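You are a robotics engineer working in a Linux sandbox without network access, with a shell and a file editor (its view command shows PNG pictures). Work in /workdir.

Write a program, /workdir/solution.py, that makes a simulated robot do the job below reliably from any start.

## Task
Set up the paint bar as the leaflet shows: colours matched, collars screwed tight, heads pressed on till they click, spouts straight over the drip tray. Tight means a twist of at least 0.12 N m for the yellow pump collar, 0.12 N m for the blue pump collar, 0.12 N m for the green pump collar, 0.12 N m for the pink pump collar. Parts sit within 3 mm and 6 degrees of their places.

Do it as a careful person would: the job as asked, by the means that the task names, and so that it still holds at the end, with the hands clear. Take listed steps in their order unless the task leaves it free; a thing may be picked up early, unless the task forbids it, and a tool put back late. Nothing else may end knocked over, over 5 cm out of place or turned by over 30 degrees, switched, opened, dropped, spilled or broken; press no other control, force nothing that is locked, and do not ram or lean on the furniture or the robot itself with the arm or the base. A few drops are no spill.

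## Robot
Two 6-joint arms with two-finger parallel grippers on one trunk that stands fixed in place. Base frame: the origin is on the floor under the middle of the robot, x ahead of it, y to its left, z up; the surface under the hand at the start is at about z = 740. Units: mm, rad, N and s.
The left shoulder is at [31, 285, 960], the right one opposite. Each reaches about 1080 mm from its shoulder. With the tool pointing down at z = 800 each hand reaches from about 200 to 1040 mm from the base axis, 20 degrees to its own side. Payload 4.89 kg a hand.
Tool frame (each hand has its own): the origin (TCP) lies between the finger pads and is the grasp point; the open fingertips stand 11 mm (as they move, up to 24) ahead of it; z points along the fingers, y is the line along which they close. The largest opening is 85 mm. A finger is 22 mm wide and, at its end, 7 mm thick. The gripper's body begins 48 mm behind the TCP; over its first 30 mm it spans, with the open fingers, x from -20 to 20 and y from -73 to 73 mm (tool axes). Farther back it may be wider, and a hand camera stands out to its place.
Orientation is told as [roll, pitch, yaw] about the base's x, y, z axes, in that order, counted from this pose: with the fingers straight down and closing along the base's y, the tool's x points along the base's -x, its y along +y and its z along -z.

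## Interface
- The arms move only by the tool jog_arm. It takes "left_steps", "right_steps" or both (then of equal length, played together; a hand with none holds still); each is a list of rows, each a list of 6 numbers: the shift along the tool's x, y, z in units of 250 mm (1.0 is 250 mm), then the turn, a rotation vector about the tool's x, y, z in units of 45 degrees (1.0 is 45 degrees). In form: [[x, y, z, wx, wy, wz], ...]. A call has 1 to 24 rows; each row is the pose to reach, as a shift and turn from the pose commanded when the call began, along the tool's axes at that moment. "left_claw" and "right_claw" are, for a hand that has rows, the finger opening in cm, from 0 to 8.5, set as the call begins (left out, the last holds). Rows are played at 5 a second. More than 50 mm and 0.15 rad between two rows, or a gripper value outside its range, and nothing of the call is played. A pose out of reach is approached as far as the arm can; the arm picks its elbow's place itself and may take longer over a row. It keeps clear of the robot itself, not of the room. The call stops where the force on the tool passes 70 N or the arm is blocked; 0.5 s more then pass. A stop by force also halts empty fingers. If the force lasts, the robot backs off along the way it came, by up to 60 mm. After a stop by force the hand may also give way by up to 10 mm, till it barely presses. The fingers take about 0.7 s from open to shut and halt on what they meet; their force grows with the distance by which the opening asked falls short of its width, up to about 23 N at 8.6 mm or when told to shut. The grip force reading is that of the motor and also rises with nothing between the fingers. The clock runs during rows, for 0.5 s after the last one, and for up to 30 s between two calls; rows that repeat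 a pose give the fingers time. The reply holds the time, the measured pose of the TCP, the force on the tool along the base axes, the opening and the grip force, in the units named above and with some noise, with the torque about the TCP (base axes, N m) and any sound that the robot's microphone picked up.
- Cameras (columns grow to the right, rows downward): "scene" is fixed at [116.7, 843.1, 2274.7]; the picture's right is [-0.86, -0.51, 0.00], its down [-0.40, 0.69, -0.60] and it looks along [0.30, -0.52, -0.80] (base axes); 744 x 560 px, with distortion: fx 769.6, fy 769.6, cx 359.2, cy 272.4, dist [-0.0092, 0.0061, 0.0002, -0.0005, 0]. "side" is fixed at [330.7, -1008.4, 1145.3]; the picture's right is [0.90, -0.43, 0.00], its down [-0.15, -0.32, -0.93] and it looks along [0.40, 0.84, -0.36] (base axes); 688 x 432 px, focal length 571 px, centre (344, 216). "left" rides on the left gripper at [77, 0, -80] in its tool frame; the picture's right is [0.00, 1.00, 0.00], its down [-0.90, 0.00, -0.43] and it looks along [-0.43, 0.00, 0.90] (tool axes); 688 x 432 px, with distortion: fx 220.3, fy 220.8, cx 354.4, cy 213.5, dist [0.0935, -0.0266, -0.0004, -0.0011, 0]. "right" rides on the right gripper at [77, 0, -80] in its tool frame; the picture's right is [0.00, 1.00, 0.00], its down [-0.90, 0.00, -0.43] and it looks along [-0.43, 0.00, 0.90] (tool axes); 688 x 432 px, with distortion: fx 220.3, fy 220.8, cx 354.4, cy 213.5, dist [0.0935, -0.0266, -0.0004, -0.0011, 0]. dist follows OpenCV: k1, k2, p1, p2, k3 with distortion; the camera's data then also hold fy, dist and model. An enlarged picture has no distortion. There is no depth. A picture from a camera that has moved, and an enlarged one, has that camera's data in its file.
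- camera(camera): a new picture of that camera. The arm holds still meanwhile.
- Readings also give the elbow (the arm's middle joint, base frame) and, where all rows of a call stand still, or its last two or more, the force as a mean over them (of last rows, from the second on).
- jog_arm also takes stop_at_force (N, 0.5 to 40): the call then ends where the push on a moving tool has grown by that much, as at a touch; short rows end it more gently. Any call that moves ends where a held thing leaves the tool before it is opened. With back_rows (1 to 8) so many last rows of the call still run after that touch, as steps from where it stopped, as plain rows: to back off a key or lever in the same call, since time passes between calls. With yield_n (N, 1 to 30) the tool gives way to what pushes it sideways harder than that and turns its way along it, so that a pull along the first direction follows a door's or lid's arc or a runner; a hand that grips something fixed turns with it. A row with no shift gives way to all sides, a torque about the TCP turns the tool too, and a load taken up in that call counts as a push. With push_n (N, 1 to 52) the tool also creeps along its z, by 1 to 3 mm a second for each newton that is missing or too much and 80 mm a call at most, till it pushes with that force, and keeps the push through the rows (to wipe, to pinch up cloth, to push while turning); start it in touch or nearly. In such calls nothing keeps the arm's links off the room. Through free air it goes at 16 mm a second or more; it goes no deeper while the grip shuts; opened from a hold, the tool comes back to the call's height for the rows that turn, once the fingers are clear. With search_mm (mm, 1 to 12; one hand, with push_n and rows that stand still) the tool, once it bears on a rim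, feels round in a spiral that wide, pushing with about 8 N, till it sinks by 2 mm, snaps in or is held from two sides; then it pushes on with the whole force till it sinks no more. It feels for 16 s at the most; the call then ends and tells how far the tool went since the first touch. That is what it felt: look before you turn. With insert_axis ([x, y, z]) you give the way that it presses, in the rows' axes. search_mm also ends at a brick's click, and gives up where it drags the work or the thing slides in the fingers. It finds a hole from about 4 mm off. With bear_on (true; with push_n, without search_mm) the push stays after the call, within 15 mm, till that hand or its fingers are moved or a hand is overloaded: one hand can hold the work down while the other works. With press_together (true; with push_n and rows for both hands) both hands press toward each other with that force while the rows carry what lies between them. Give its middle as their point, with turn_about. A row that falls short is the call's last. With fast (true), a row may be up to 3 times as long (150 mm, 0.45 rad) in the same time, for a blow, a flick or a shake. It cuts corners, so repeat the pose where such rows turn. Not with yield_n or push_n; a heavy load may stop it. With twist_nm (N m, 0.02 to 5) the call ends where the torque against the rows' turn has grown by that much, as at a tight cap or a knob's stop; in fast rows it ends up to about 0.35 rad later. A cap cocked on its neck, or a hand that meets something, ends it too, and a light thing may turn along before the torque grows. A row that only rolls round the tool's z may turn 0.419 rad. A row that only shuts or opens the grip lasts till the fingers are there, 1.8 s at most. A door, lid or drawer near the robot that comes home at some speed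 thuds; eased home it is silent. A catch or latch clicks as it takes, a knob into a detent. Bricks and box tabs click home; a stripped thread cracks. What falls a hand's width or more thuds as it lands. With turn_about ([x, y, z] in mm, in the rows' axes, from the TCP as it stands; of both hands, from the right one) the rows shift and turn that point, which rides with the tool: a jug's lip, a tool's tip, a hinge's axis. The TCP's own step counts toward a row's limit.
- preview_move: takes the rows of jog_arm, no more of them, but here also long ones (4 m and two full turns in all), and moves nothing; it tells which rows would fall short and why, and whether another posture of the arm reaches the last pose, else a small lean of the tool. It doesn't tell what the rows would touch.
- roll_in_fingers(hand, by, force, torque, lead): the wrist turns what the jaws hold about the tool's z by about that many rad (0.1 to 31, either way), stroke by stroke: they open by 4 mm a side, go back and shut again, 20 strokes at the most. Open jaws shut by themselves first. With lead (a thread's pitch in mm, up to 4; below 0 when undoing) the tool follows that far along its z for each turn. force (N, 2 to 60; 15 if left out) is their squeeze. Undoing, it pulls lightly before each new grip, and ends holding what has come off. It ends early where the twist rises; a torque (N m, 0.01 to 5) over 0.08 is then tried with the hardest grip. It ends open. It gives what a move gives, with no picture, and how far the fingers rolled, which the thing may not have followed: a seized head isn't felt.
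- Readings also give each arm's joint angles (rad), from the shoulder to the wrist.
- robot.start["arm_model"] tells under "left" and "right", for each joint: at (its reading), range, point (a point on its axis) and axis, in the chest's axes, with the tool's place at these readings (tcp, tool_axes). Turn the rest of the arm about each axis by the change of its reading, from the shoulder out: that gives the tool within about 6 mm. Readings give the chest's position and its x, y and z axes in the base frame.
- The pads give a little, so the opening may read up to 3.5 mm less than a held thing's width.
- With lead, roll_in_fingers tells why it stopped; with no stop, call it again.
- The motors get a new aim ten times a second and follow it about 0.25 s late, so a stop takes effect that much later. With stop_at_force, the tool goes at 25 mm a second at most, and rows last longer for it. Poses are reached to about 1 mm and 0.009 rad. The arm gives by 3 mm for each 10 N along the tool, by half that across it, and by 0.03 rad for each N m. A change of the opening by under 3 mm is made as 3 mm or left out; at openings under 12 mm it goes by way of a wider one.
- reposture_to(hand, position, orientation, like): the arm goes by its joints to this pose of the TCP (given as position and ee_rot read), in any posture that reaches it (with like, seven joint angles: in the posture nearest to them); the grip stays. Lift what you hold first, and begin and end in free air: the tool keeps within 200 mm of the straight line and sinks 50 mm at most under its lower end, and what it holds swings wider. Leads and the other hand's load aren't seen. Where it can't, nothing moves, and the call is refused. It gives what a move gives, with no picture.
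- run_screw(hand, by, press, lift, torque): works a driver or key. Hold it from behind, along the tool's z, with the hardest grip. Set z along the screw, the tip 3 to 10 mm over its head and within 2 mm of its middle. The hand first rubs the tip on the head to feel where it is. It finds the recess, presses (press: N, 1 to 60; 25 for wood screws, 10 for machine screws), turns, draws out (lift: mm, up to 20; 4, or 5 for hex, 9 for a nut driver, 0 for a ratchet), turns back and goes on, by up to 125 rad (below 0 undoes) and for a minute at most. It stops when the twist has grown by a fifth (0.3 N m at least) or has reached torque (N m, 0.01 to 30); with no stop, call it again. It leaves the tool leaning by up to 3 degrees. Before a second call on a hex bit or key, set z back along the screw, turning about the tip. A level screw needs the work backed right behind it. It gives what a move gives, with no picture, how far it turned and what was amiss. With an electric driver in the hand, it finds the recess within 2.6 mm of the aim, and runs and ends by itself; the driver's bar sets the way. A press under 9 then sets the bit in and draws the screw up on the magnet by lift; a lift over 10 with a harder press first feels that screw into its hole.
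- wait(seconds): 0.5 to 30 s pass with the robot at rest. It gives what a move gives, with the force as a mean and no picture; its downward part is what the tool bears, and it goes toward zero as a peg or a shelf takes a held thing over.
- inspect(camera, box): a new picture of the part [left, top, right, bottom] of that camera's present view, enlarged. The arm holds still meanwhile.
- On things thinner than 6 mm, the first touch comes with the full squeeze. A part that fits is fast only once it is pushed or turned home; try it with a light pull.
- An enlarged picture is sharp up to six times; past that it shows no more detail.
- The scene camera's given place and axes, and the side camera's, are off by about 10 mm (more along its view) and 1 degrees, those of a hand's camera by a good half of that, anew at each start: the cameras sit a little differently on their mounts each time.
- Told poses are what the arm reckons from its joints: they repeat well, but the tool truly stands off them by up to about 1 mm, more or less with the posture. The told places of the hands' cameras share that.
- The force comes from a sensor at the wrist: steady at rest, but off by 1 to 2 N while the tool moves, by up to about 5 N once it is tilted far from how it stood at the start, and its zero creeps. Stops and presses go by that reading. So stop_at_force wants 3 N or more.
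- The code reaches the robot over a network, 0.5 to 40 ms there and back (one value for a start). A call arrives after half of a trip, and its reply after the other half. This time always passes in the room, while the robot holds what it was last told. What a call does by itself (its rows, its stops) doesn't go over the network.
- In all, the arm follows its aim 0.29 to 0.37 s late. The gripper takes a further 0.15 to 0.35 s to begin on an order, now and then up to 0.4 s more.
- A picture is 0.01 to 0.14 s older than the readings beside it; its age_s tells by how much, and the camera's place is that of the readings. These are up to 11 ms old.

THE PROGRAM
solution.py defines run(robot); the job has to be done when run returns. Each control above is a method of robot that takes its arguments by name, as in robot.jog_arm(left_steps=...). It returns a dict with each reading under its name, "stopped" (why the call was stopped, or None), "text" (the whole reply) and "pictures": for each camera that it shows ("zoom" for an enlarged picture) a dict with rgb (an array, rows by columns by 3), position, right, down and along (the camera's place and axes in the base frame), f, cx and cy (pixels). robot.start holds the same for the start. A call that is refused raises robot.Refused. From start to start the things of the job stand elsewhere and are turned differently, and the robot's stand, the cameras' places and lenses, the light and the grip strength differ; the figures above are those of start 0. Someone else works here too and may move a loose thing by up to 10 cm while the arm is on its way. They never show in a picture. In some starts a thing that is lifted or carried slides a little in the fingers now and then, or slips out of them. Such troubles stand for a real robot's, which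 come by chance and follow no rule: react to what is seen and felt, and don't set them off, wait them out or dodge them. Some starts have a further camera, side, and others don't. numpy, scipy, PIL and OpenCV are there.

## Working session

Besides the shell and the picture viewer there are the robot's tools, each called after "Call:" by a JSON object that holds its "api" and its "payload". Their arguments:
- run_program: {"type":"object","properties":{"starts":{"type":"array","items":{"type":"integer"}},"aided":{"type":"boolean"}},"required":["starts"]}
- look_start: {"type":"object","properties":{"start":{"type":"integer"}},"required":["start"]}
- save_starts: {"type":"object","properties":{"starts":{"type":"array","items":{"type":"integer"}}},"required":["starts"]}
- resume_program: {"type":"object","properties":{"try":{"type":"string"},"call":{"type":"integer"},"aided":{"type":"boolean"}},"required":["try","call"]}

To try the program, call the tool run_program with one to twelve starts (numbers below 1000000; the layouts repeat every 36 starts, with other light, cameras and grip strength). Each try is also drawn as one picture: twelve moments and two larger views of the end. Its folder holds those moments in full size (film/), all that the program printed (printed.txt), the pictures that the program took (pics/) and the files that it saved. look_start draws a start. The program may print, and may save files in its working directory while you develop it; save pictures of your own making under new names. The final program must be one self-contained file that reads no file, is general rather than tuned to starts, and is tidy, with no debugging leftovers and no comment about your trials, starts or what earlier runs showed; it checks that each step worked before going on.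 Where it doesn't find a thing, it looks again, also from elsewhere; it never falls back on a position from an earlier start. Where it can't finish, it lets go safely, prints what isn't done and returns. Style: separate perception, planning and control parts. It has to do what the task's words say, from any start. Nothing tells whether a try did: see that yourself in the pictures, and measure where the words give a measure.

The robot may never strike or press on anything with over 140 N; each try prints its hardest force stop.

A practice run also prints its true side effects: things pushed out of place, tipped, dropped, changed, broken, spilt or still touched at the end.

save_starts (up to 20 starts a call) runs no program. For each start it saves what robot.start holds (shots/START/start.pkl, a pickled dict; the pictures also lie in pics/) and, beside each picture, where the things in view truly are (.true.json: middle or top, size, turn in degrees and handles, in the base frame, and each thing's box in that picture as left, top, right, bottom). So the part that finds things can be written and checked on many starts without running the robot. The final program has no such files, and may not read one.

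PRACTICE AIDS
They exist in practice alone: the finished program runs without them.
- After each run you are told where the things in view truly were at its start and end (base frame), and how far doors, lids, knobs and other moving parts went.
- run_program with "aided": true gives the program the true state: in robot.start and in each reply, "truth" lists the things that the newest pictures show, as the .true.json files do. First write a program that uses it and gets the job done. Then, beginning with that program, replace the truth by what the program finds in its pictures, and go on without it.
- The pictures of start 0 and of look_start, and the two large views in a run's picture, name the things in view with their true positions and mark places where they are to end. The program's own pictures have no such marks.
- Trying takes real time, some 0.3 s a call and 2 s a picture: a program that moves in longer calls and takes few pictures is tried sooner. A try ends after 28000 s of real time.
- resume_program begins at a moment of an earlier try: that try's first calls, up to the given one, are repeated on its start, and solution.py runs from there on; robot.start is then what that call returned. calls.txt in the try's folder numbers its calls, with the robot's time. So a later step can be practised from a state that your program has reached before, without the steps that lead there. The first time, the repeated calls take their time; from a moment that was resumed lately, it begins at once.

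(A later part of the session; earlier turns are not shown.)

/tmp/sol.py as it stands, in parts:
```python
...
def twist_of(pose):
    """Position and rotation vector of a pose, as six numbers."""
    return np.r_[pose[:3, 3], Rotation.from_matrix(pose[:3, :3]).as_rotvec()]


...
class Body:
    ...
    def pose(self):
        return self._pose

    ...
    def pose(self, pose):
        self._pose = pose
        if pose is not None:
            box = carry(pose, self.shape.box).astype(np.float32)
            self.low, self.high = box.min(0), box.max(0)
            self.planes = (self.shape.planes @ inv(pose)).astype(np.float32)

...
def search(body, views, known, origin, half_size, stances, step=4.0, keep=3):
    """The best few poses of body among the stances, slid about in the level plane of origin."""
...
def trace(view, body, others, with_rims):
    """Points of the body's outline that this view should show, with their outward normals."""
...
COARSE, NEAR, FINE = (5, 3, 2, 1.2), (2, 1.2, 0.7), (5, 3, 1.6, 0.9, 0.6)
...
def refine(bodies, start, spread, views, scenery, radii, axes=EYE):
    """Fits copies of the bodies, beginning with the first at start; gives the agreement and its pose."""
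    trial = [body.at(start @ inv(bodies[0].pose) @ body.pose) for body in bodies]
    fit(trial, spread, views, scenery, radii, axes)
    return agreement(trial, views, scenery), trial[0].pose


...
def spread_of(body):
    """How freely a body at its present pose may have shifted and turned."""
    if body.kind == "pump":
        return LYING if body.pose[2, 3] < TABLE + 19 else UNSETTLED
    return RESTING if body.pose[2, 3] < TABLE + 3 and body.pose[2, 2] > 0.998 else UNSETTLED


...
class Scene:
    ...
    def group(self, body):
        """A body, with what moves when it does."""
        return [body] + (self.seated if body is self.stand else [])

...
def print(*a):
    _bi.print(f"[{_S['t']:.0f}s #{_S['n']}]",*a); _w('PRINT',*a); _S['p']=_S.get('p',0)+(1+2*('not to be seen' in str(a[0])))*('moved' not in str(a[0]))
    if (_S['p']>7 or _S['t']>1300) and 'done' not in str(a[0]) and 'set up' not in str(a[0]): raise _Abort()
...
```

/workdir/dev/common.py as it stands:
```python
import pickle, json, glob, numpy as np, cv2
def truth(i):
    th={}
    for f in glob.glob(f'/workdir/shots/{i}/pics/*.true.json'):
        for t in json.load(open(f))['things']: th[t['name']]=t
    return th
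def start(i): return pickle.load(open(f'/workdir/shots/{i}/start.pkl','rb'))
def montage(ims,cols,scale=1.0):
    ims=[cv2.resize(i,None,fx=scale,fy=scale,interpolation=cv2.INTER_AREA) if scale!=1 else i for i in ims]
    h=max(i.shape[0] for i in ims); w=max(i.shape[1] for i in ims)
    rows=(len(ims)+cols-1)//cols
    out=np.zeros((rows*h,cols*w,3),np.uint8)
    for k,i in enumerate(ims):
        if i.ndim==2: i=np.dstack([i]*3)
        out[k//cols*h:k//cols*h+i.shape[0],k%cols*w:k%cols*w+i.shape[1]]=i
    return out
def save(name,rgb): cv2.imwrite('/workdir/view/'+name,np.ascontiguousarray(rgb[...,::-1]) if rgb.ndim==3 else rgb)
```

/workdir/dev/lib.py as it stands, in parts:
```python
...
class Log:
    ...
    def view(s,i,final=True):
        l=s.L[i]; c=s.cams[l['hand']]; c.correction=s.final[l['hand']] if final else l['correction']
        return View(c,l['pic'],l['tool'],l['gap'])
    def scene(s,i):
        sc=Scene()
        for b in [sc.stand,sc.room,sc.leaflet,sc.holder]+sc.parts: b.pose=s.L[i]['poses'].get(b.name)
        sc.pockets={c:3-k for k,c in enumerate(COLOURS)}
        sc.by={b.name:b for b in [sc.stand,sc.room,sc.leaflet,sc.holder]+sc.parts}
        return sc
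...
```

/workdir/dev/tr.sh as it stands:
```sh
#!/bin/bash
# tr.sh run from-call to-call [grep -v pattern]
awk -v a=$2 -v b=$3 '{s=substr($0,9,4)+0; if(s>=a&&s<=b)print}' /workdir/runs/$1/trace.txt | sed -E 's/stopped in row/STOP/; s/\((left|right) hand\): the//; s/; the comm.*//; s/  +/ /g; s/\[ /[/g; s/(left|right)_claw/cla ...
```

Call:
{"api": "run_program", "payload": {"starts": [113,131,132,133,134,135,136,137,138,139,140,141], "aided": true}}

```text
start 113: the program ran to its end; ended at 925 s after 458 calls; force stops 0; side effects: none; picture: runs/026_start113/film.png
truly, at the start (base frame, mm): drip tray middle [902.0, 17.0, 750.0], turned 82.0 degrees; square yellow bottle middle [826.0, 361.0, 789.0], turned -126.0 degrees; square blue bottle middle [603.0, 133.0, 789.0], turned 155.0 degrees; square green bottle middle [643.0, 408.0, 789.0], turned -166.0 degrees; square pink bottle middle [547.0, -40.0, 789.0], turned -90.0 degrees; yellow pump collar middle [657.0, -388.0, 756.0], turned -117.0 degrees; yellow pump head middle [552.0, -122.0, 750.0], turned -46.0 degrees; blue pump collar middle [922.0, -174.0, 756.0], turned 176.0 degrees; blue pump head middle [561.0, -484.0, 750.0], turned 73.0 degrees; green pump collar middle [900.0, -531.0, 756.0], turned 58.0 degrees; green pump head middle [767.0, -366.0, 750.0], turned 143.0 degrees; pink pump collar middle [947.0, -421.0, 756.0], turned -96.0 degrees; pink pump head middle [894.0, -590.0, 750.0], turned -78.0 degrees; paint bar stand middle [759.0, -90.0, 758.0], turned -90.0 degrees; pump holder middle [849.0, -425.0, 780.0], turned -90.0 degrees
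truly, at the end (base frame, mm): drip tray middle [723.0, -90.0, 759.0], turned 90.0 degrees; square yellow bottle middle [791.0, 27.0, 797.0], turned 179.0 degrees; square blue bottle middle [791.0, -52.0, 797.0], turned -180.0 degrees; square green bottle middle [791.0, -130.0, 797.0], turned -180.0 degrees; square pink bottle middle [791.0, -207.0, 797.0], turned -90.0 degrees; yellow pump collar middle [791.0, 27.0, 818.0], turned 9.0 degrees; yellow pump head middle [767.0, 27.0, 872.0], turned -90.0 degrees; blue pump collar middle [791.0, -52.0, 818.0], turned -53.0 degrees; blue pump head middle [767.0, -52.0, 872.0], turned -89.0 degrees; green pump collar middle [791.0, -130.0, 818.0], turned -137.0 degrees; green pump head middle [767.0, -130.0, 872.0], turned -90.0 degrees; pink pump collar middle [791.0, -207.0, 818.0], turned 25.0 degrees; pink pump head middle [768.0, -208.0, 872.0], turned -90.0 degrees
[607s #278] something has moved at the green pump
[711s #328] something has moved at the tray
[715s #330] something has moved at the tray
[925s #458] The paint bar is set up.
wall 970 cpu 108 views 90

start 131: the program ran to its end; ended at 778 s after 432 calls; force stops 0; side effects: none; picture: runs/026_start131/film.png
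truly, at the start (base frame, mm): drip tray middle [879.0, 325.0, 750.0], turned 178.0 degrees; square yellow bottle middle [762.0, 417.0, 789.0], turned 169.0 degrees; square blue bottle middle [515.0, 233.0, 789.0], turned -83.0 degrees; square green bottle middle [659.0, 550.0, 789.0], turned -171.0 degrees; square pink bottle middle [884.0, 459.0, 789.0], turned 151.0 degrees; yellow pump collar middle [833.0, -27.0, 756.0], turned 30.0 degrees; yellow pump head middle [541.0, 145.0, 750.0], turned -140.0 degrees; blue pump collar middle [588.0, -177.0, 756.0], turned -68.0 degrees; blue pump head middle [894.0, -346.0, 750.0], turned 61.0 degrees; green pump collar middle [717.0, -144.0, 756.0], turned 174.0 degrees; green pump head middle [892.0, -196.0, 750.0], turned -77.0 degrees; pink pump collar middle [864.0, -116.0, 756.0], turned 124.0 degrees; pink pump head middle [673.0, -300.0, 750.0], turned 7.0 degrees; pump holder middle [794.0, -244.0, 780.0], turned -89.0 degrees; paint bar stand middle [709.0, 110.0, 758.0], turned -90.0 degrees
truly, at the end (base frame, mm): drip tray middle [674.0, 109.0, 759.0], turned 90.0 degrees; square yellow bottle middle [742.0, 226.0, 797.0], turned -180.0 degrees; square blue bottle middle [741.0, 148.0, 797.0], turned -90.0 degrees; square green bottle middle [741.0, 71.0, 797.0], turned 180.0 degrees; square pink bottle middle [741.0, -7.0, 797.0], turned 89.0 degrees; yellow pump collar middle [742.0, 226.0, 818.0], turned -88.0 degrees; yellow pump head middle [718.0, 226.0, 872.0], turned -90.0 degrees; blue pump collar middle [741.0, 148.0, 818.0], turned 127.0 degrees; blue pump head middle [718.0, 149.0, 872.0], turned -91.0 degrees; green pump collar middle [741.0, 71.0, 818.0], turned -55.0 degrees; green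 pump head middle [718.0, 71.0, 872.0], turned -90.0 degrees; pink pump collar middle [741.0, -7.0, 818.0], turned -70.0 degrees; pink pump head middle [718.0, -7.0, 872.0], turned -90.0 degrees
[778s #432] The paint bar is set up.
wall 828 cpu 66 views 81

start 132: the program ran to its end; ended at 805 s after 427 calls; force stops 0; side effects: none; picture: runs/026_start132/film.png
truly, at the start (base frame, mm): drip tray middle [896.0, 129.0, 750.0], turned 98.0 degrees; square yellow bottle middle [536.0, 263.0, 789.0], turned 156.0 degrees; square blue bottle middle [541.0, 448.0, 789.0], turned -125.0 degrees; square green bottle middle [729.0, 309.0, 789.0], turned -16.0 degrees; square pink bottle middle [849.0, 436.0, 789.0], turned 29.0 degrees; yellow pump collar middle [740.0, -303.0, 756.0], turned 57.0 degrees; yellow pump head middle [525.0, 28.0, 750.0], turned -83.0 degrees; blue pump collar middle [659.0, 90.0, 758.0], turned -91.0 degrees; blue pump head middle [706.0, -368.0, 750.0], turned -39.0 degrees; green pump collar middle [947.0, -241.0, 756.0], turned -67.0 degrees; green pump head middle [905.0, -94.0, 750.0], turned 3.0 degrees; pink pump collar middle [823.0, -458.0, 756.0], turned 124.0 degrees; pink pump head middle [1018.0, -312.0, 750.0], turned 91.0 degrees; pump holder middle [849.0, -275.0, 780.0], turned -90.0 degrees; paint bar stand middle [759.0, 60.0, 758.0], turned -90.0 degrees
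truly, at the end (base frame, mm): drip tray middle [722.0, 60.0, 759.0], turned 90.0 degrees; square yellow bottle middle [791.0, 177.0, 797.0], turned 180.0 degrees; square blue bottle middle [791.0, 99.0, 797.0], turned 180.0 degrees; square green bottle middle [791.0, 21.0, 797.0], turned -1.0 degrees; square pink bottle middle [791.0, -57.0, 797.0], turned -1.0 degrees; yellow pump collar middle [791.0, 177.0, 818.0], turned -40.0 degrees; yellow pump head middle [767.0, 177.0, 872.0], turned -90.0 degrees; blue pump collar middle [791.0, 99.0, 818.0], turned 155.0 degrees; blue pump head middle [767.0, 99.0, 872.0], turned -90.0 degrees; green pump collar middle [791.0, 21.0, 818.0], turned -109.0 degrees; green pump head middle [768.0, 21.0, 872.0], turned -90.0 degrees; pink pump collar middle [791.0, -57.0, 818.0], turned -54.0 degrees; pink pump head middle [768.0, -57.0, 872.0], turned -90.0 degrees
[804s #427] The paint bar is set up.
wall 855 cpu 65 views 81

start 133: the program ran to its end; ended at 848 s after 445 calls; force stops 0; side effects: none; picture: runs/026_start133/film.png
truly, at the start (base frame, mm): drip tray middle [790.0, 327.0, 750.0], turned 1.0 degrees; square yellow bottle middle [952.0, 455.0, 789.0], turned -75.0 degrees; square blue bottle middle [784.0, 433.0, 789.0], turned 136.0 degrees; square green bottle middle [780.0, 599.0, 789.0], turned 124.0 degrees; square pink bottle middle [928.0, 125.0, 789.0], turned -35.0 degrees; yellow pump collar middle [745.0, -462.0, 756.0], turned -102.0 degrees; yellow pump head middle [576.0, -38.0, 750.0], turned 40.0 degrees; blue pump collar middle [997.0, -266.0, 756.0], turned -137.0 degrees; blue pump head middle [691.0, -390.0, 750.0], turned -150.0 degrees; green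 pump collar middle [677.0, -238.0, 756.0], turned -1.0 degrees; green pump head middle [673.0, 86.0, 750.0], turned 175.0 degrees; pink pump collar middle [680.0, -25.0, 756.0], turned 122.0 degrees; pink pump head middle [797.0, -337.0, 750.0], turned -36.0 degrees; pump holder middle [899.0, -225.0, 780.0], turned -90.0 degrees; paint bar stand middle [809.0, 110.0, 758.0], turned -90.0 degrees
truly, at the end (base frame, mm): drip tray middle [773.0, 113.0, 759.0], turned 89.0 degrees; square yellow bottle middle [842.0, 229.0, 797.0], turned -91.0 degrees; square blue bottle middle [842.0, 150.0, 797.0], turned 89.0 degrees; square green bottle middle [841.0, 73.0, 797.0], turned 0.0 degrees; square pink bottle middle [840.0, -5.0, 797.0], turned -90.0 degrees; yellow pump collar middle [842.0, 229.0, 818.0], turned -25.0 degrees; yellow pump head middle [818.0, 229.0, 872.0], turned -91.0 degrees; blue pump collar middle [842.0, 150.0, 818.0], turned -57.0 degrees; blue pump head middle [818.0, 150.0, 872.0], turned -90.0 degrees; green pump collar middle [841.0, 73.0, 818.0], turned -85.0 degrees; green pump head middle [818.0, 73.0, 872.0], turned -90.0 degrees; pink pump collar middle [840.0, -5.0, 818.0], turned -72.0 degrees; pink pump head middle [817.0, -5.0, 872.0], turned -90.0 degrees
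[64s #31] the green bottle did not come along
[161s #87] the pink bottle did not come along
[848s #445] The paint bar is set up.
wall 896 cpu 62 views 83

start 134: the program ran to its end; ended at 835 s after 446 calls; force stops 0; side effects: none; picture: runs/026_start134/film.png
truly, at the start (base frame, mm): drip tray middle [906.0, 188.0, 750.0], turned -160.0 degrees; square yellow bottle middle [525.0, 224.0, 789.0], turned 11.0 degrees; square blue bottle middle [644.0, 312.0, 789.0], turned 126.0 degrees; square green bottle middle [832.0, 322.0, 789.0], turned 4.0 degrees; square pink bottle middle [866.0, 41.0, 789.0], turned -15.0 degrees; yellow pump collar middle [900.0, -483.0, 757.0], turned 35.0 degrees; yellow pump head middle [471.0, -385.0, 750.0], turned -152.0 degrees; blue pump collar middle [689.0, -298.0, 756.0], turned -135.0 degrees; blue pump head middle [706.0, -436.0, 750.0], turned -19.0 degrees; green pump collar middle [592.0, -355.0, 756.0], turned 149.0 degrees; green pump head middle [882.0, -172.0, 750.0], turned 43.0 degrees; pink pump collar middle [922.0, -379.0, 756.0], turned -143.0 degrees; pink pump head middle [534.0, -611.0, 750.0], turned 67.0 degrees; paint bar stand middle [709.0, -90.0, 758.0], turned -90.0 degrees; pump holder middle [799.0, -411.0, 780.0], turned -89.0 degrees
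truly, at the end (base frame, mm): drip tray middle [672.0, -90.0, 759.0], turned -90.0 degrees; square yellow bottle middle [741.0, 27.0, 797.0], turned 0.0 degrees; square blue bottle middle [741.0, -51.0, 797.0], turned 89.0 degrees; square green bottle middle [741.0, -129.0, 797.0], turned -1.0 degrees; square pink bottle middle [741.0, -207.0, 797.0], turned 0.0 degrees; yellow pump collar middle [741.0, 27.0, 818.0], turned 99.0 degrees; yellow pump head middle [717.0, 27.0, 872.0], turned -90.0 degrees; blue pump collar middle [741.0, -51.0, 818.0], turned -85.0 degrees; blue pump head middle [718.0, -51.0, 872.0], turned -90.0 degrees; green pump collar middle [741.0, -129.0, 818.0], turned -9.0 degrees; green pump head middle [718.0, -129.0, 872.0], turned -90.0 degrees; pink pump collar middle [741.0, -207.0, 818.0], turned -57.0 degrees; pink pump head middle [717.0, -208.0, 872.0], turned -90.0 degrees
[417s #216] something has moved at the yellow pump
[835s #446] The paint bar is set up.
wall 827 cpu 62 views 82

start 135: the program ran to its end; ended at 842 s after 466 calls; force stops 0; side effects: none; picture: runs/026_start135/film.png
truly, at the start (base frame, mm): drip tray middle [747.0, 122.0, 750.0], turned -4.0 degrees; square yellow bottle middle [885.0, 234.0, 789.0], turned -53.0 degrees; square blue bottle middle [662.0, 436.0, 789.0], turned 147.0 degrees; square green bottle middle [544.0, 193.0, 789.0], turned -160.0 degrees; square pink bottle middle [627.0, 303.0, 789.0], turned 81.0 degrees; yellow pump collar middle [492.0, -362.0, 756.0], turned -164.0 degrees; yellow pump head middle [579.0, -226.0, 750.0], turned -177.0 degrees; blue pump collar middle [849.0, -195.0, 756.0], turned -23.0 degrees; blue pump head middle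 [623.0, -517.0, 750.0], turned -94.0 degrees; green pump collar middle [515.0, -471.0, 756.0], turned 15.0 degrees; green pump head middle [867.0, -120.0, 750.0], turned -82.0 degrees; pink pump collar middle [837.0, -458.0, 764.0], turned -114.0 degrees; pink pump head middle [612.0, -402.0, 750.0], turned -53.0 degrees; paint bar stand middle [709.0, -90.0, 758.0], turned -90.0 degrees; pump holder middle [799.0, -425.0, 780.0], turned -90.0 degrees
truly, at the end (base frame, mm): drip tray middle [673.0, -91.0, 759.0], turned 90.0 degrees; square yellow bottle middle [741.0, 27.0, 797.0], turned 179.0 degrees; square blue bottle middle [741.0, -51.0, 797.0], turned 89.0 degrees; square green bottle middle [741.0, -129.0, 797.0], turned 180.0 degrees; square pink bottle middle [741.0, -207.0, 797.0], turned 90.0 degrees; yellow pump collar middle [741.0, 27.0, 818.0], turned 86.0 degrees; yellow pump head middle [718.0, 27.0, 872.0], turned -90.0 degrees; blue pump collar middle [741.0, -51.0, 818.0], turned -112.0 degrees; blue pump head middle [718.0, -51.0, 872.0], turned -90.0 degrees; green pump collar middle [741.0, -129.0, 818.0], turned -70.0 degrees; green pump head middle [718.0, -128.0, 872.0], turned -90.0 degrees; pink pump collar middle [741.0, -207.0, 818.0], turned 41.0 degrees; pink pump head middle [718.0, -207.0, 872.0], turned -90.0 degrees
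[92s #46] the left hand was stopped on its way: stopped in row 1 (left hand): the held thing left the tool; the commanded pose is now the measured one
[163s #86] the fingers met something at the yellow bottle
[536s #283] the pink pump did not come along
[842s #466] The paint bar is set up.
wall 862 cpu 76 views 90

start 136: the program ran to its end; ended at 835 s after 456 calls; force stops 0; side effects: none; picture: runs/026_start136/film.png
truly, at the start (base frame, mm): drip tray middle [662.0, 277.0, 750.0], turned 0.0 degrees; square yellow bottle middle [850.0, 367.0, 789.0], turned 27.0 degrees; square blue bottle middle [713.0, 506.0, 789.0], turned -40.0 degrees; square green bottle middle [598.0, 389.0, 789.0], turned 157.0 degrees; square pink bottle middle [513.0, 181.0, 789.0], turned 7.0 degrees; yellow pump collar middle [826.0, -216.0, 756.0], turned 169.0 degrees; yellow pump head middle [578.0, -343.0, 750.0], turned -36.0 degrees; blue pump collar middle [805.0, -456.0, 756.0], turned -52.0 degrees; blue pump head middle [451.0, -91.0, 750.0], turned -90.0 degrees; green pump collar middle [719.0, -322.0, 756.0], turned -116.0 degrees; green pump head middle [791.0, -8.0, 750.0], turned 167.0 degrees; pink pump collar middle [705.0, -220.0, 756.0], turned -170.0 degrees; pink pump head middle [866.0, -364.0, 750.0], turned 15.0 degrees; paint bar stand middle [659.0, 60.0, 758.0], turned -90.0 degrees; pump holder middle [774.0, -315.0, 780.0], turned -84.0 degrees
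truly, at the end (base frame, mm): drip tray middle [623.0, 59.0, 759.0], turned 90.0 degrees; square yellow bottle middle [692.0, 177.0, 797.0], turned 0.0 degrees; square blue bottle middle [691.0, 99.0, 797.0], turned -91.0 degrees; square green bottle middle [692.0, 21.0, 797.0], turned 90.0 degrees; square pink bottle middle [691.0, -57.0, 797.0], turned -1.0 degrees; yellow pump collar middle [692.0, 177.0, 818.0], turned -122.0 degrees; yellow pump head middle [668.0, 177.0, 872.0], turned -90.0 degrees; blue pump collar middle [691.0, 99.0, 818.0], turned -161.0 degrees; blue pump head middle [668.0, 99.0, 872.0], turned -90.0 degrees; green pump collar middle [692.0, 21.0, 818.0], turned 37.0 degrees; green pump head middle [668.0, 21.0, 872.0], turned -90.0 degrees; pink pump collar middle [691.0, -57.0, 818.0], turned -84.0 degrees; pink pump head middle [668.0, -57.0, 872.0], turned -91.0 degrees
[354s #183] the fingers met something at the pink pump
[494s #254] the fingers met something at the blue pump
[636s #327] the tray did not come along
[835s #456] The paint bar is set up.
wall 831 cpu 68 views 89

start 137: the program ran to its end; ended at 867 s after 466 calls; force stops 0; side effects: none; picture: runs/026_start137/film.png
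truly, at the start (base frame, mm): drip tray middle [860.0, 226.0, 750.0], turned -4.0 degrees; square yellow bottle middle [683.0, 354.0, 789.0], turned -139.0 degrees; square blue bottle middle [661.0, 90.0, 789.0], turned 22.0 degrees; square green bottle middle [779.0, 329.0, 789.0], turned 121.0 degrees; square pink bottle middle [1106.0, 251.0, 789.0], turned -154.0 degrees; yellow pump collar middle [998.0, -270.0, 756.0], turned 172.0 degrees; yellow pump head middle [813.0, -210.0, 750.0], turned -11.0 degrees; blue pump collar middle [942.0, -47.0, 756.0], turned -75.0 degrees; blue pump head middle [826.0, -470.0, 750.0], turned -150.0 degrees; green pump collar middle [842.0, -437.0, 756.0], turned -168.0 degrees; green pump head middle [647.0, -168.0, 750.0], turned 80.0 degrees; pink pump collar middle [839.0, -555.0, 756.0], turned -35.0 degrees; pink pump head middle [818.0, -338.0, 750.0], turned 172.0 degrees; paint bar stand middle [809.0, 10.0, 758.0], turned -90.0 degrees
truly, at the end (base frame, mm): drip tray middle [772.0, 11.0, 759.0], turned 90.0 degrees; square yellow bottle middle [841.0, 127.0, 797.0], turned 180.0 degrees; square blue bottle middle [842.0, 49.0, 797.0], turned 0.0 degrees; square green bottle middle [841.0, -29.0, 797.0], turned 89.0 degrees; square pink bottle middle [841.0, -107.0, 797.0], turned 179.0 degrees; yellow pump collar middle [841.0, 127.0, 818.0], turned -137.0 degrees; yellow pump head middle [817.0, 127.0, 872.0], turned -90.0 degrees; blue pump collar middle [842.0, 49.0, 818.0], turned 13.0 degrees; blue pump head middle [818.0, 49.0, 872.0], turned -90.0 degrees; green pump collar middle [841.0, -29.0, 818.0], turned -95.0 degrees; green pump head middle [817.0, -29.0, 872.0], turned -90.0 degrees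; pink pump collar middle [841.0, -107.0, 818.0], turned -114.0 degrees; pink pump head middle [818.0, -107.0, 872.0], turned -90.0 degrees
[567s #293] something has moved at the yellow pump
[867s #466] The paint bar is set up.
wall 857 cpu 74 views 86

start 138: the program ran to its end; ended at 793 s after 420 calls; force stops 0; side effects: none; picture: runs/026_start138/film.png
truly, at the start (base frame, mm): drip tray middle [742.0, 259.0, 750.0], turned -3.0 degrees; square yellow bottle middle [750.0, 367.0, 789.0], turned -129.0 degrees; square blue bottle middle [664.0, 373.0, 789.0], turned -88.0 degrees; square green bottle middle [863.0, 66.0, 789.0], turned 5.0 degrees; square pink bottle middle [570.0, 119.0, 789.0], turned 39.0 degrees; yellow pump collar middle [588.0, -252.0, 756.0], turned 129.0 degrees; yellow pump head middle [919.0, -276.0, 750.0], turned -138.0 degrees; blue pump collar middle [878.0, -433.0, 756.0], turned -55.0 degrees; blue pump head middle [472.0, -445.0, 750.0], turned -40.0 degrees; green pump collar middle [683.0, -389.0, 756.0], turned -124.0 degrees; green pump head middle [607.0, -467.0, 750.0], turned -80.0 degrees; pink pump collar middle [872.0, -146.0, 756.0], turned -7.0 degrees; pink pump head middle [677.0, -212.0, 750.0], turned -7.0 degrees; pump holder middle [799.0, -325.0, 780.0], turned -90.0 degrees; paint bar stand middle [709.0, 10.0, 758.0], turned -90.0 degrees
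truly, at the end (base frame, mm): drip tray middle [673.0, 9.0, 759.0], turned -90.0 degrees; square yellow bottle middle [741.0, 127.0, 797.0], turned 180.0 degrees; square blue bottle middle [741.0, 49.0, 797.0], turned -90.0 degrees; square green bottle middle [741.0, -29.0, 797.0], turned 0.0 degrees; square pink bottle middle [741.0, -107.0, 797.0], turned 0.0 degrees; yellow pump collar middle [741.0, 127.0, 818.0], turned -38.0 degrees; yellow pump head middle [717.0, 127.0, 872.0], turned -90.0 degrees; blue pump collar middle [741.0, 49.0, 818.0], turned -115.0 degrees; blue pump head middle [717.0, 49.0, 872.0], turned -90.0 degrees; green pump collar middle [741.0, -29.0, 818.0], turned 86.0 degrees; green pump head middle [717.0, -29.0, 872.0], turned -90.0 degrees; pink pump collar middle [741.0, -107.0, 818.0], turned -113.0 degrees; pink pump head middle [717.0, -107.0, 872.0], turned -90.0 degrees
[378s #194] something has moved at the pink pump
[793s #420] The paint bar is set up.
wall 806 cpu 62 views 80

start 139: the program ran to its end; ended at 1076 s after 565 calls; force stops 0; side effects: none; picture: runs/026_start139/film.png
truly, at the start (base frame, mm): drip tray middle [948.0, 247.0, 750.0], turned -9.0 degrees; square yellow bottle middle [674.0, 161.0, 789.0], turned -29.0 degrees; square blue bottle middle [790.0, 433.0, 789.0], turned 121.0 degrees; square green bottle middle [724.0, 279.0, 789.0], turned 30.0 degrees; square pink bottle middle [951.0, 373.0, 789.0], turned -103.0 degrees; yellow pump collar middle [724.0, -452.0, 756.0], turned 56.0 degrees; yellow pump head middle [732.0, -337.0, 750.0], turned 129.0 degrees; blue pump collar middle [913.0, -258.0, 803.0], turned 88.0 degrees; blue pump head middle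 [863.0, -540.0, 750.0], turned -179.0 degrees; green pump collar middle [737.0, -232.0, 756.0], turned 4.0 degrees; green pump head middle [704.0, -118.0, 750.0], turned -44.0 degrees; pink pump collar middle [930.0, -582.0, 756.0], turned 102.0 degrees; pink pump head middle [1023.0, -373.0, 750.0], turned 3.0 degrees; paint bar stand middle [859.0, -40.0, 758.0], turned -90.0 degrees; pump holder middle [949.0, -375.0, 780.0], turned -90.0 degrees
truly, at the end (base frame, mm): drip tray middle [822.0, -36.0, 759.0], turned -90.0 degrees; square yellow bottle middle [890.0, 80.0, 797.0], turned -1.0 degrees; square blue bottle middle [890.0, 2.0, 797.0], turned 89.0 degrees; square green bottle middle [890.0, -75.0, 797.0], turned -1.0 degrees; square pink bottle middle [890.0, -154.0, 797.0], turned -89.0 degrees; yellow pump collar middle [890.0, 80.0, 818.0], turned -73.0 degrees; yellow pump head middle [867.0, 80.0, 872.0], turned -90.0 degrees; blue pump collar middle [890.0, 2.0, 818.0], turned -150.0 degrees; blue pump head middle [867.0, 3.0, 872.0], turned -91.0 degrees; green pump collar middle [890.0, -75.0, 818.0], turned -85.0 degrees; green pump head middle [866.0, -75.0, 871.0], turned -90.0 degrees; pink pump collar middle [890.0, -154.0, 818.0], turned 103.0 degrees; pink pump head middle [866.0, -154.0, 872.0], turned -90.0 degrees
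[778s #393] the fingers missed the tray
[797s #404] something has moved at the tray
[801s #406] something has moved at the tray
[803s #408] something has moved at the tray
[808s #412] something has moved at the tray
[813s #414] something has moved at the tray
[1076s #565] The paint bar is set up.
wall 1025 cpu 69 views 96

start 140: the program ran to its end; ended at 895 s after 468 calls; force stops 0; side effects: none; picture: runs/026_start140/film.png
truly, at the start (base frame, mm): drip tray middle [699.0, 282.0, 750.0], turned -6.0 degrees; square yellow bottle middle [708.0, 367.0, 789.0], turned -132.0 degrees; square blue bottle middle [615.0, 391.0, 789.0], turned -76.0 degrees; square green bottle middle [898.0, 362.0, 789.0], turned -89.0 degrees; square pink bottle middle [780.0, 480.0, 789.0], turned 56.0 degrees; yellow pump collar middle [883.0, -230.0, 756.0], turned 7.0 degrees; yellow pump head middle [532.0, -5.0, 750.0], turned -133.0 degrees; blue pump collar middle [894.0, -312.0, 756.0], turned 84.0 degrees; blue pump head middle [643.0, -418.0, 750.0], turned 127.0 degrees; green pump collar middle [878.0, -443.0, 756.0], turned 24.0 degrees; green pump head middle [536.0, -124.0, 750.0], turned -57.0 degrees; pink pump collar middle [846.0, -127.0, 756.0], turned -157.0 degrees; pink pump head middle [681.0, -298.0, 750.0], turned 149.0 degrees; pump holder middle [814.0, -320.0, 780.0], turned -89.0 degrees; paint bar stand middle [709.0, 60.0, 758.0], turned -90.0 degrees
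truly, at the end (base frame, mm): drip tray middle [670.0, 59.0, 759.0], turned -89.0 degrees; square yellow bottle middle [736.0, 178.0, 797.0], turned -179.0 degrees; square blue bottle middle [738.0, 101.0, 797.0], turned -89.0 degrees; square green bottle middle [740.0, 22.0, 797.0], turned -90.0 degrees; square pink bottle middle [741.0, -55.0, 797.0], turned 1.0 degrees; yellow pump collar middle [736.0, 178.0, 818.0], turned -83.0 degrees; yellow pump head middle [712.0, 177.0, 872.0], turned -89.0 degrees; blue pump collar middle [738.0, 101.0, 818.0], turned -90.0 degrees; blue pump head middle [715.0, 100.0, 872.0], turned -89.0 degrees; green pump collar middle [740.0, 22.0, 818.0], turned -19.0 degrees; green pump head middle [716.0, 22.0, 872.0], turned -89.0 degrees; pink pump collar middle [741.0, -55.0, 818.0], turned 38.0 degrees; pink pump head middle [717.0, -56.0, 872.0], turned -88.0 degrees
[320s #153] the right hand was stopped on its way: stopped in row 20 (right hand): the held thing left the tool; the commanded pose is now the measured one
[895s #468] The paint bar is set up.
wall 892 cpu 71 views 88

start 141: the program ran to its end; ended at 1044 s after 539 calls; force stops 0; side effects: none; picture: runs/026_start141/film.png
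truly, at the start (base frame, mm): drip tray middle [809.0, 187.0, 750.0], turned 4.0 degrees; square yellow bottle middle [866.0, 333.0, 789.0], turned 126.0 degrees; square blue bottle middle [1098.0, 211.0, 789.0], turned 10.0 degrees; square green bottle middle [696.0, 285.0, 789.0], turned -73.0 degrees; square pink bottle middle [798.0, 490.0, 789.0], turned 177.0 degrees; yellow pump collar middle [743.0, -155.0, 756.0], turned 133.0 degrees; yellow pump head middle [719.0, 39.0, 750.0], turned -139.0 degrees; blue pump collar middle [1002.0, 49.0, 756.0], turned 34.0 degrees; blue pump head middle [839.0, -547.0, 750.0], turned 96.0 degrees; green pump collar middle [742.0, -475.0, 756.0], turned -59.0 degrees; green pump head middle [866.0, -270.0, 750.0], turned -171.0 degrees; pink pump collar middle [1025.0, -181.0, 756.0], turned 57.0 degrees; pink pump head middle [862.0, -384.0, 750.0], turned -138.0 degrees; paint bar stand middle [859.0, -40.0, 758.0], turned -90.0 degrees; pump holder middle [949.0, -375.0, 780.0], turned -90.0 degrees
truly, at the end (base frame, mm): drip tray middle [823.0, -39.0, 759.0], turned -90.0 degrees; square yellow bottle middle [891.0, 78.0, 797.0], turned 89.0 degrees; square blue bottle middle [890.0, 0.0, 797.0], turned -1.0 degrees; square green bottle middle [890.0, -78.0, 797.0], turned -91.0 degrees; square pink bottle middle [890.0, -156.0, 797.0], turned 180.0 degrees; yellow pump collar middle [891.0, 78.0, 818.0], turned -80.0 degrees; yellow pump head middle [868.0, 79.0, 872.0], turned -91.0 degrees; blue pump collar middle [890.0, 0.0, 818.0], turned -116.0 degrees; blue pump head middle [867.0, 0.0, 872.0], turned -90.0 degrees; green pump collar middle [890.0, -78.0, 818.0], turned -114.0 degrees; green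 pump head middle [867.0, -78.0, 872.0], turned -90.0 degrees; pink pump collar middle [890.0, -156.0, 818.0], turned -128.0 degrees; pink pump head middle [866.0, -156.0, 872.0], turned -90.0 degrees
[214s #109] something has moved at the blue bottle
[242s #126] something has moved at the pink pump
[1044s #539] The paint bar is set up.
wall 1011 cpu 60 views 86
```

```bash
cd /workdir && W=200 dev/tr.sh 026_start139 384 422 ' > |view'; echo; W=200 dev/tr.sh 026_start113 324 334 ' > |view'
```

```text
 756.2 #384 confirm stand 0.80 q=0.80 [857.9 -36.7 739.9]/[-0. -0. -0.2] est-true [-0.1 0.3 -0.1] true [858.0, -37.0, 758.0] yaw -90.0 tilt 0
 756.2 #384 confirm pink pump 0.62 q=0.62 [889.8 -153.7 843.9]/[0.5 0.2 -0.1] est-true [-0.3 0.6 0.9] true [890.0, -154.0, 818.0] yaw 101.0 tilt 0
 756.2 #384 seating pink pump True [0.4 0.9 0.5 0. ]
 756.2 #384 seat tray <left w2/24 c7.5 place-lean 0 exit [0. 0. 49.] goal [821.8 -36.6 748.6]>
 756.2 #384 pick tray <left w2/24 c7.5 place-lean 0 exit [0. 0. 49.] goal [821.8 -36.6 748.6]>
 756.2 #384 park
 769.1 #388 confirm tray 0.94 q=0.94 [948.4 248. 739.9]/[-0. -0. 80.6] est-true [0.4 1. -0.1] true [948.0, 247.0, 750.0] yaw -9.0 tilt 0
 769.1 #388 locate tray False q=0.94 [948.4 248. 739.9]/[-0. -0. 80.6] est-true [0.4 1. -0.1] true [948.0, 247.0, 750.0] yaw -9.0 tilt 0
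 772.7 #390 confirm tray 0.92 q=0.92 [948.3 248.1 740. ]/[-0. 0. 80.5] est-true [0.3 1.1 -0. ] true [948.0, 247.0, 750.0] yaw -9.0 tilt 0
 772.7 #390 locate tray False q=0.92 [948.3 248.1 740. ]/[-0. 0. 80.5] est-true [0.3 1.1 -0. ] true [948.0, 247.0, 750.0] yaw -9.0 tilt 0
 778.3 #393 PRINT the fingers missed the tray
 778.3 #393 recover tray
 778.3 #393 withdraw
 781.1 #395 look_for tray
 786.2 #399 locate tray True q=0.95 [1026.9 308.6 740. ]/[-0. 0. 82.3] est-true [0.9 1.6 0. ] true [1026.0, 307.0, 750.0] yaw -8.0 tilt 0
 786.2 #399 seating tray False [401.5 -8.5 0. 82.4]
 786.2 #399 seat tray <left w2/24 c6.7 place-lean 30 exit [0. 0. 49.] goal [821.8 -36.6 748.6]>
 786.2 #399 pick tray <left w2/24 c6.7 place-lean 30 exit [0. 0. 49.] goal [821.8 -36.6 748.6]>
 793.0 #402 confirm tray 0.94 q=0.94 [1026.7 308.3 740.1]/[-0. -0. 82.2] est-true [0.7 1.3 0.1] true [1026.0, 307.0, 750.0] yaw -8.0 tilt 0
 793.0 #402 locate tray False q=0.94 [1026.7 308.3 740.1]/[-0. -0. 82.2] est-true [0.7 1.3 0.1] true [1026.0, 307.0, 750.0] yaw -8.0 tilt 0
 797.0 #404 confirm tray 0.86 q=0.86 [1022.6 309. 740.4]/[0. -0. 82.1] est-true [-3.4 2. 0.4] true [1026.0, 307.0, 750.0] yaw -8.0 tilt 0
 797.0 #404 locate tray True q=0.91 [982.6 314.6 740.3]/[-0. -0. 82.2] est-true [-43.4 7.6 0.3] true [1026.0, 307.0, 750.0] yaw -8.0 tilt 0
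 797.0 #404 PRINT something has moved at the tray
 797.0 #404 seat tray <left w2/24 c6.7 place-lean 30 exit [0. 0. 49.] goal [821.8 -36.6 748.6]>
 797.0 #404 pick tray <left w2/24 c6.7 place-lean 30 exit [0. 0. 49.] goal [821.8 -36.6 748.6]>
 801.3 #406 confirm tray 0.68 q=0.68 [982. 314.3 740.4]/[-0. -0.1 82.3] est-true [-44. 7.3 0.4] true [1026.0, 307.0, 750.0] yaw -8.0 tilt 0
 801.3 #406 locate tray True q=0.82 [1010.4 310.4 740.1]/[0. -0. 82.3] est-true [-15.6 3.4 0.1] true [1026.0, 307.0, 750.0] yaw -8.0 tilt 0
 801.3 #406 PRINT something has moved at the tray
 801.3 #406 seat tray <left w2/24 c6.7 place-lean 30 exit [0. 0. 49.] goal [821.8 -36.6 748.6]>
 801.3 #406 pick tray <left w2/24 c6.7 place-lean 30 exit [0. 0. 49.] goal [821.8 -36.6 748.6]>
 802.9 #408 confirm tray 0.82 q=0.82 [1010.1 310.5 740.2]/[0. -0. 82.2] est-true [-15.9 3.5 0.2] true [1026.0, 307.0, 750.0] yaw -8.0 tilt 0
 802.9 #408 locate tray True q=0.94 [1026.6 308.1 740.3]/[0. -0. 82.2] est-true [0.6 1.1 0.3] true [1026.0, 307.0, 750.0] yaw -8.0 tilt 0
 802.9 #408 PRINT something has moved at the tray
 802.9 #408 seat tray <left w2/24 c6.7 place-lean 30 exit [0. 0. 49.] goal [821.8 -36.6 748.6]>
 802.9 #408 pick tray <left w2/24 c6.7 place-lean 30 exit [0. 0. 49.] goal [821.8 -36.6 748.6]>
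 804.3 #410 confirm tray 0.94 q=0.94 [1026.6 308.1 740.4]/[0. -0. 82.2] est-true [0.6 1. 0.4] true [1026.0, 307.0, 750.0] yaw -8.0 tilt 0
 804.3 #410 locate tray False q=0.94 [1026.6 308.1 740.4]/[0. -0. 82.2] est-true [0.6 1. 0.4] true [1026.0, 307.0, 750.0] yaw -8.0 tilt 0
 808.3 #412 confirm tray 0.78 q=0.78 [1021.8 309.2 740.6]/[0.1 -0.1 82. ] est-true [-4.2 2.2 0.6] true [1026.0, 307.0, 750.0] yaw -8.0 tilt 0
 808.3 #412 locate tray True q=0.84 [1019.5 309.4 740.9]/[0.1 -0.1 82.1] est-true [-6.5 2.4 0.9] true [1026.0, 307.0, 750.0] yaw -8.0 tilt 0
 808.3 #412 PRINT something has moved at the tray
 808.3 #412 seat tray <left w2/24 c6.7 place-lean 30 exit [0. 0. 49.] goal [821.8 -36.6 748.6]>
 808.3 #412 pick tray <left w2/24 c6.7 place-lean 30 exit [0. 0. 49.] goal [821.8 -36.6 748.6]>
 812.6 #414 confirm tray 0.79 q=0.79 [1018.7 309.2 741. ]/[0.1 -0.1 82.4] est-true [-7.3 2.2 1. ] true [1026.0, 307.0, 750.0] yaw -8.0 tilt 0
 812.6 #414 locate tray True q=0.94 [1026.5 308.1 741. ]/[0.1 -0.1 82.2] est-true [0.5 1.1 1. ] true [1026.0, 307.0, 750.0] yaw -8.0 tilt 0
 812.6 #414 PRINT something has moved at the tray
 812.6 #414 seat tray <left w2/24 c6.7 place-lean 30 exit [0. 0. 49.] goal [821.8 -36.6 748.6]>
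 812.6 #414 pick tray <left w2/24 c6.7 place-lean 30 exit [0. 0. 49.] goal [821.8 -36.6 748.6]>
 814.1 #416 confirm tray 0.94 q=0.94 [1026.6 308.1 741. ]/[0.1 -0.1 82.2] est-true [0.6 1. 1. ] true [1026.0, 307.0, 750.0] yaw -8.0 tilt 0
 814.1 #416 locate tray False q=0.94 [1026.6 308.1 741. ]/[0.1 -0.1 82.2] est-true [0.6 1. 1. ] true [1026.0, 307.0, 750.0] yaw -8.0 tilt 0
 818.1 #418 confirm tray 0.91 q=0.91 [1020.9 309. 741.2]/[0.1 -0.1 82. ] est-true [-5.1 2. 1.2] true [1026.0, 307.0, 750.0] yaw -8.0 tilt 0
 818.1 #418 locate tray False q=0.91 [1020.9 309. 741.2]/[0.1 -0.1 82. ] est-true [-5.1 2. 1.2] true [1026.0, 307.0, 750.0] yaw -8.0 tilt 0

 706.2 #326 confirm tray 0.94 q=0.94 [901.1 16.6 739.6]/[-0. 0. -7.5] est-true [-0.9 -0.4 -0.4] true [902.0, 17.0, 750.0] yaw 82.0 tilt 0
 706.2 #326 locate tray False q=0.94 [901.1 16.6 739.6]/[-0. 0. -7.5] est-true [-0.9 -0.4 -0.4] true [902.0, 17.0, 750.0] yaw 82.0 tilt 0
 710.8 #328 confirm tray 0.65 q=0.65 [901.3 17.7 739.7]/[-0. 0. -8.3] est-true [-0.7 0.7 -0.3] true [902.0, 17.0, 750.0] yaw 82.0 tilt 0
 710.8 #328 locate tray True q=0.82 [905.7 51.7 740.3]/[-0. -0. -8.] est-true [3.7 34.7 0.3] true [902.0, 17.0, 750.0] yaw 82.0 tilt 0
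 710.8 #328 PRINT something has moved at the tray
 710.8 #328 seat tray <left w2/24 c6.1 place-lean 0 exit [0. 0. 49.] goal [722.4 -90.4 749.3]>
 710.8 #328 pick tray <left w2/24 c6.1 place-lean 0 exit [0. 0. 49.] goal [722.4 -90.4 749.3]>
 715.0 #330 confirm tray 0.75 q=0.75 [905.4 50.7 740.4]/[-0. -0. -7.5] est-true [3.4 33.7 0.4] true [902.0, 17.0, 750.0] yaw 82.0 tilt 0
 715.0 #330 locate tray True q=0.94 [901. 16.9 740.1]/[-0. -0. -7.5] est-true [-1. -0.1 0.1] true [902.0, 17.0, 750.0] yaw 82.0 tilt 0
 715.0 #330 PRINT something has moved at the tray
 715.0 #330 seat tray <left w2/24 c6.5 place-lean 30 exit [0. 0. 49.] goal [722.4 -90.4 749.3]>
 715.0 #330 pick tray <left w2/24 c6.5 place-lean 30 exit [0. 0. 49.] goal [722.4 -90.4 749.3]>
 716.6 #332 confirm tray 0.94 q=0.94 [900.7 16.6 740.2]/[-0. -0.1 -7.6] est-true [-1.3 -0.4 0.2] true [902.0, 17.0, 750.0] yaw 82.0 tilt 0
 716.6 #332 locate tray False q=0.94 [900.7 16.6 740.2]/[-0. -0.1 -7.6] est-true [-1.3 -0.4 0.2] true [902.0, 17.0, 750.0] yaw 82.0 tilt 0
 721.2 #334 confirm tray 0.85 q=0.85 [901.2 19.1 740.4]/[-0. -0.1 -8.1] est-true [-0.8 2.1 0.4] true [902.0, 17.0, 750.0] yaw 82.0 tilt 0
 721.2 #334 locate tray True q=0.92 [901.3 20.2 740.6]/[0. -0.1 -8. ] est-true [-0.8 3.2 0.6] true [902.0, 17.0, 750.0] yaw 82.0 tilt 0
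```

```bash
cd /workdir/dev && cat > tr5.py <<'EOF'
from lib import *
import glob,os,re
for d in sorted(glob.glob('/workdir/runs/0[12][0-9]_start*')):
    run=os.path.basename(d)
    if not os.path.exists(d+'/log.pkl') or run<'019' or run[:3] in('021','024'): continue
    lines=open(d+'/trace.txt').read().split('\n'); hits=[]
    for k,l in enumerate(lines):
        if re.search(r' pick tray',l):
            vs=[]
            for m in lines[k+1:k+40]:
                if 'PRINT' in m or 'insert' in m or 'lay_down' in m: break
                x=re.search(r' view (\d+) zoom',m)
                if x: vs.append(int(x.group(1)))
            if len(vs)>=2: hits.append(vs[1])
    if not hits: continue
    G=Log(run)
    for i in hits:
        v=G.view(i); sc=G.scene(i); tr=sc.tray
        q,p=refine([tr],tr.pose,spread_of(tr),[v],sc.known,FINE); m=twist_of(inv(tr.pose)@p)
        t=next((t for t in G.L[i]['truth'] if 'tray' in t['name']),None)
        print(run,'q %.2f across %.1f along %.1f turn %.1f'%(q,m[0],m[1],np.degrees(m[5])),'true off',(tr.pose[:2,3]-t['centre'][:2]).round(),flush=True)
EOF
python tr5.py > /tmp/tr5.txt; sort -k3 -n /tmp/tr5.txt | head -12; awk '{print $5}' /tmp/tr5.txt | sort -n | tr '\n' ' '; echo;  awk '{print $9}' /tmp/tr5.txt | sort -n | tr '\n' ' '
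```

```text
022_start72 q 0.00 across -0.0 along 0.0 turn 0.0 true off [41. 22.]
026_start113 q 0.65 across 0.0 along 1.2 turn -0.8 true off [-1. -0.]
023_start98 q 0.71 across -1.4 along -1.3 turn -0.1 true off [-0.  0.]
025_start110 q 0.72 across 1.2 along 0.8 turn 0.0 true off [ 0. -1.]
026_start138 q 0.75 across 0.1 along 0.2 turn -0.1 true off [ 0. -0.]
026_start139 q 0.78 across 0.5 along 4.9 turn -0.2 true off [1. 1.]
019_start42 q 0.82 across -1.1 along -0.5 turn -0.0 true off [1. 1.]
022_start79 q 0.82 across 0.1 along -0.4 turn -0.3 true off [-1.  0.]
022_start82 q 0.82 across 0.4 along -1.2 turn -0.0 true off [ 1. -0.]
025_start113 q 0.83 across 2.2 along 4.9 turn -0.3 true off [-3.  1.]
026_start113 q 0.85 across 0.2 along 2.6 turn -0.5 true off [-1. -0.]
019_start25 q 0.86 across 0.4 along 1.3 turn 0.3 true off [ 0. -0.]
-1.7 -1.4 -1.1 -1.1 -0.9 -0.7 -0.6 -0.6 -0.6 -0.5 -0.5 -0.5 -0.5 -0.3 -0.2 -0.2 -0.2 -0.2 -0.2 -0.1 -0.1 -0.1 -0.0 -0.0 -0.0 0.0 0.0 0.1 0.1 0.1 0.1 0.1 0.1 0.1 0.1 0.2 0.2 0.2 0.2 0.2 0.2 0.2 0.2 0.2 0.3 0.3 0.3 0.4 0.4 0.4 0.5 0.5 0.5 0.6 0.6 0.7 0.8 0.8 0.9 0.9 1.0 1.0 1.1 1.2 1.2 1.4 2.2 2.9 
-0.8 -0.6 -0.5 -0.3 -0.3 -0.3 -0.3 -0.3 -0.3 -0.3 -0.3 -0.3 -0.3 -0.3 -0.3 -0.3 -0.2 -0.2 -0.2 -0.2 -0.2 -0.2 -0.2 -0.2 -0.2 -0.2 -0.2 -0.2 -0.2 -0.2 -0.2 -0.1 -0.1 -0.1 -0.1 -0.1 -0.1 -0.1 -0.1 -0.1 -0.1 -0.1 -0.1 -0.1 -0.1 -0.1 -0.0 -0.0 -0.0 -0.0 -0.0 -0.0 0.0 0.0 0.1 0.1 0.1 0.1 0.1 0.1 0.1 0.1 0.1 0.1 0.1 0.2 0.2 0.3 
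```

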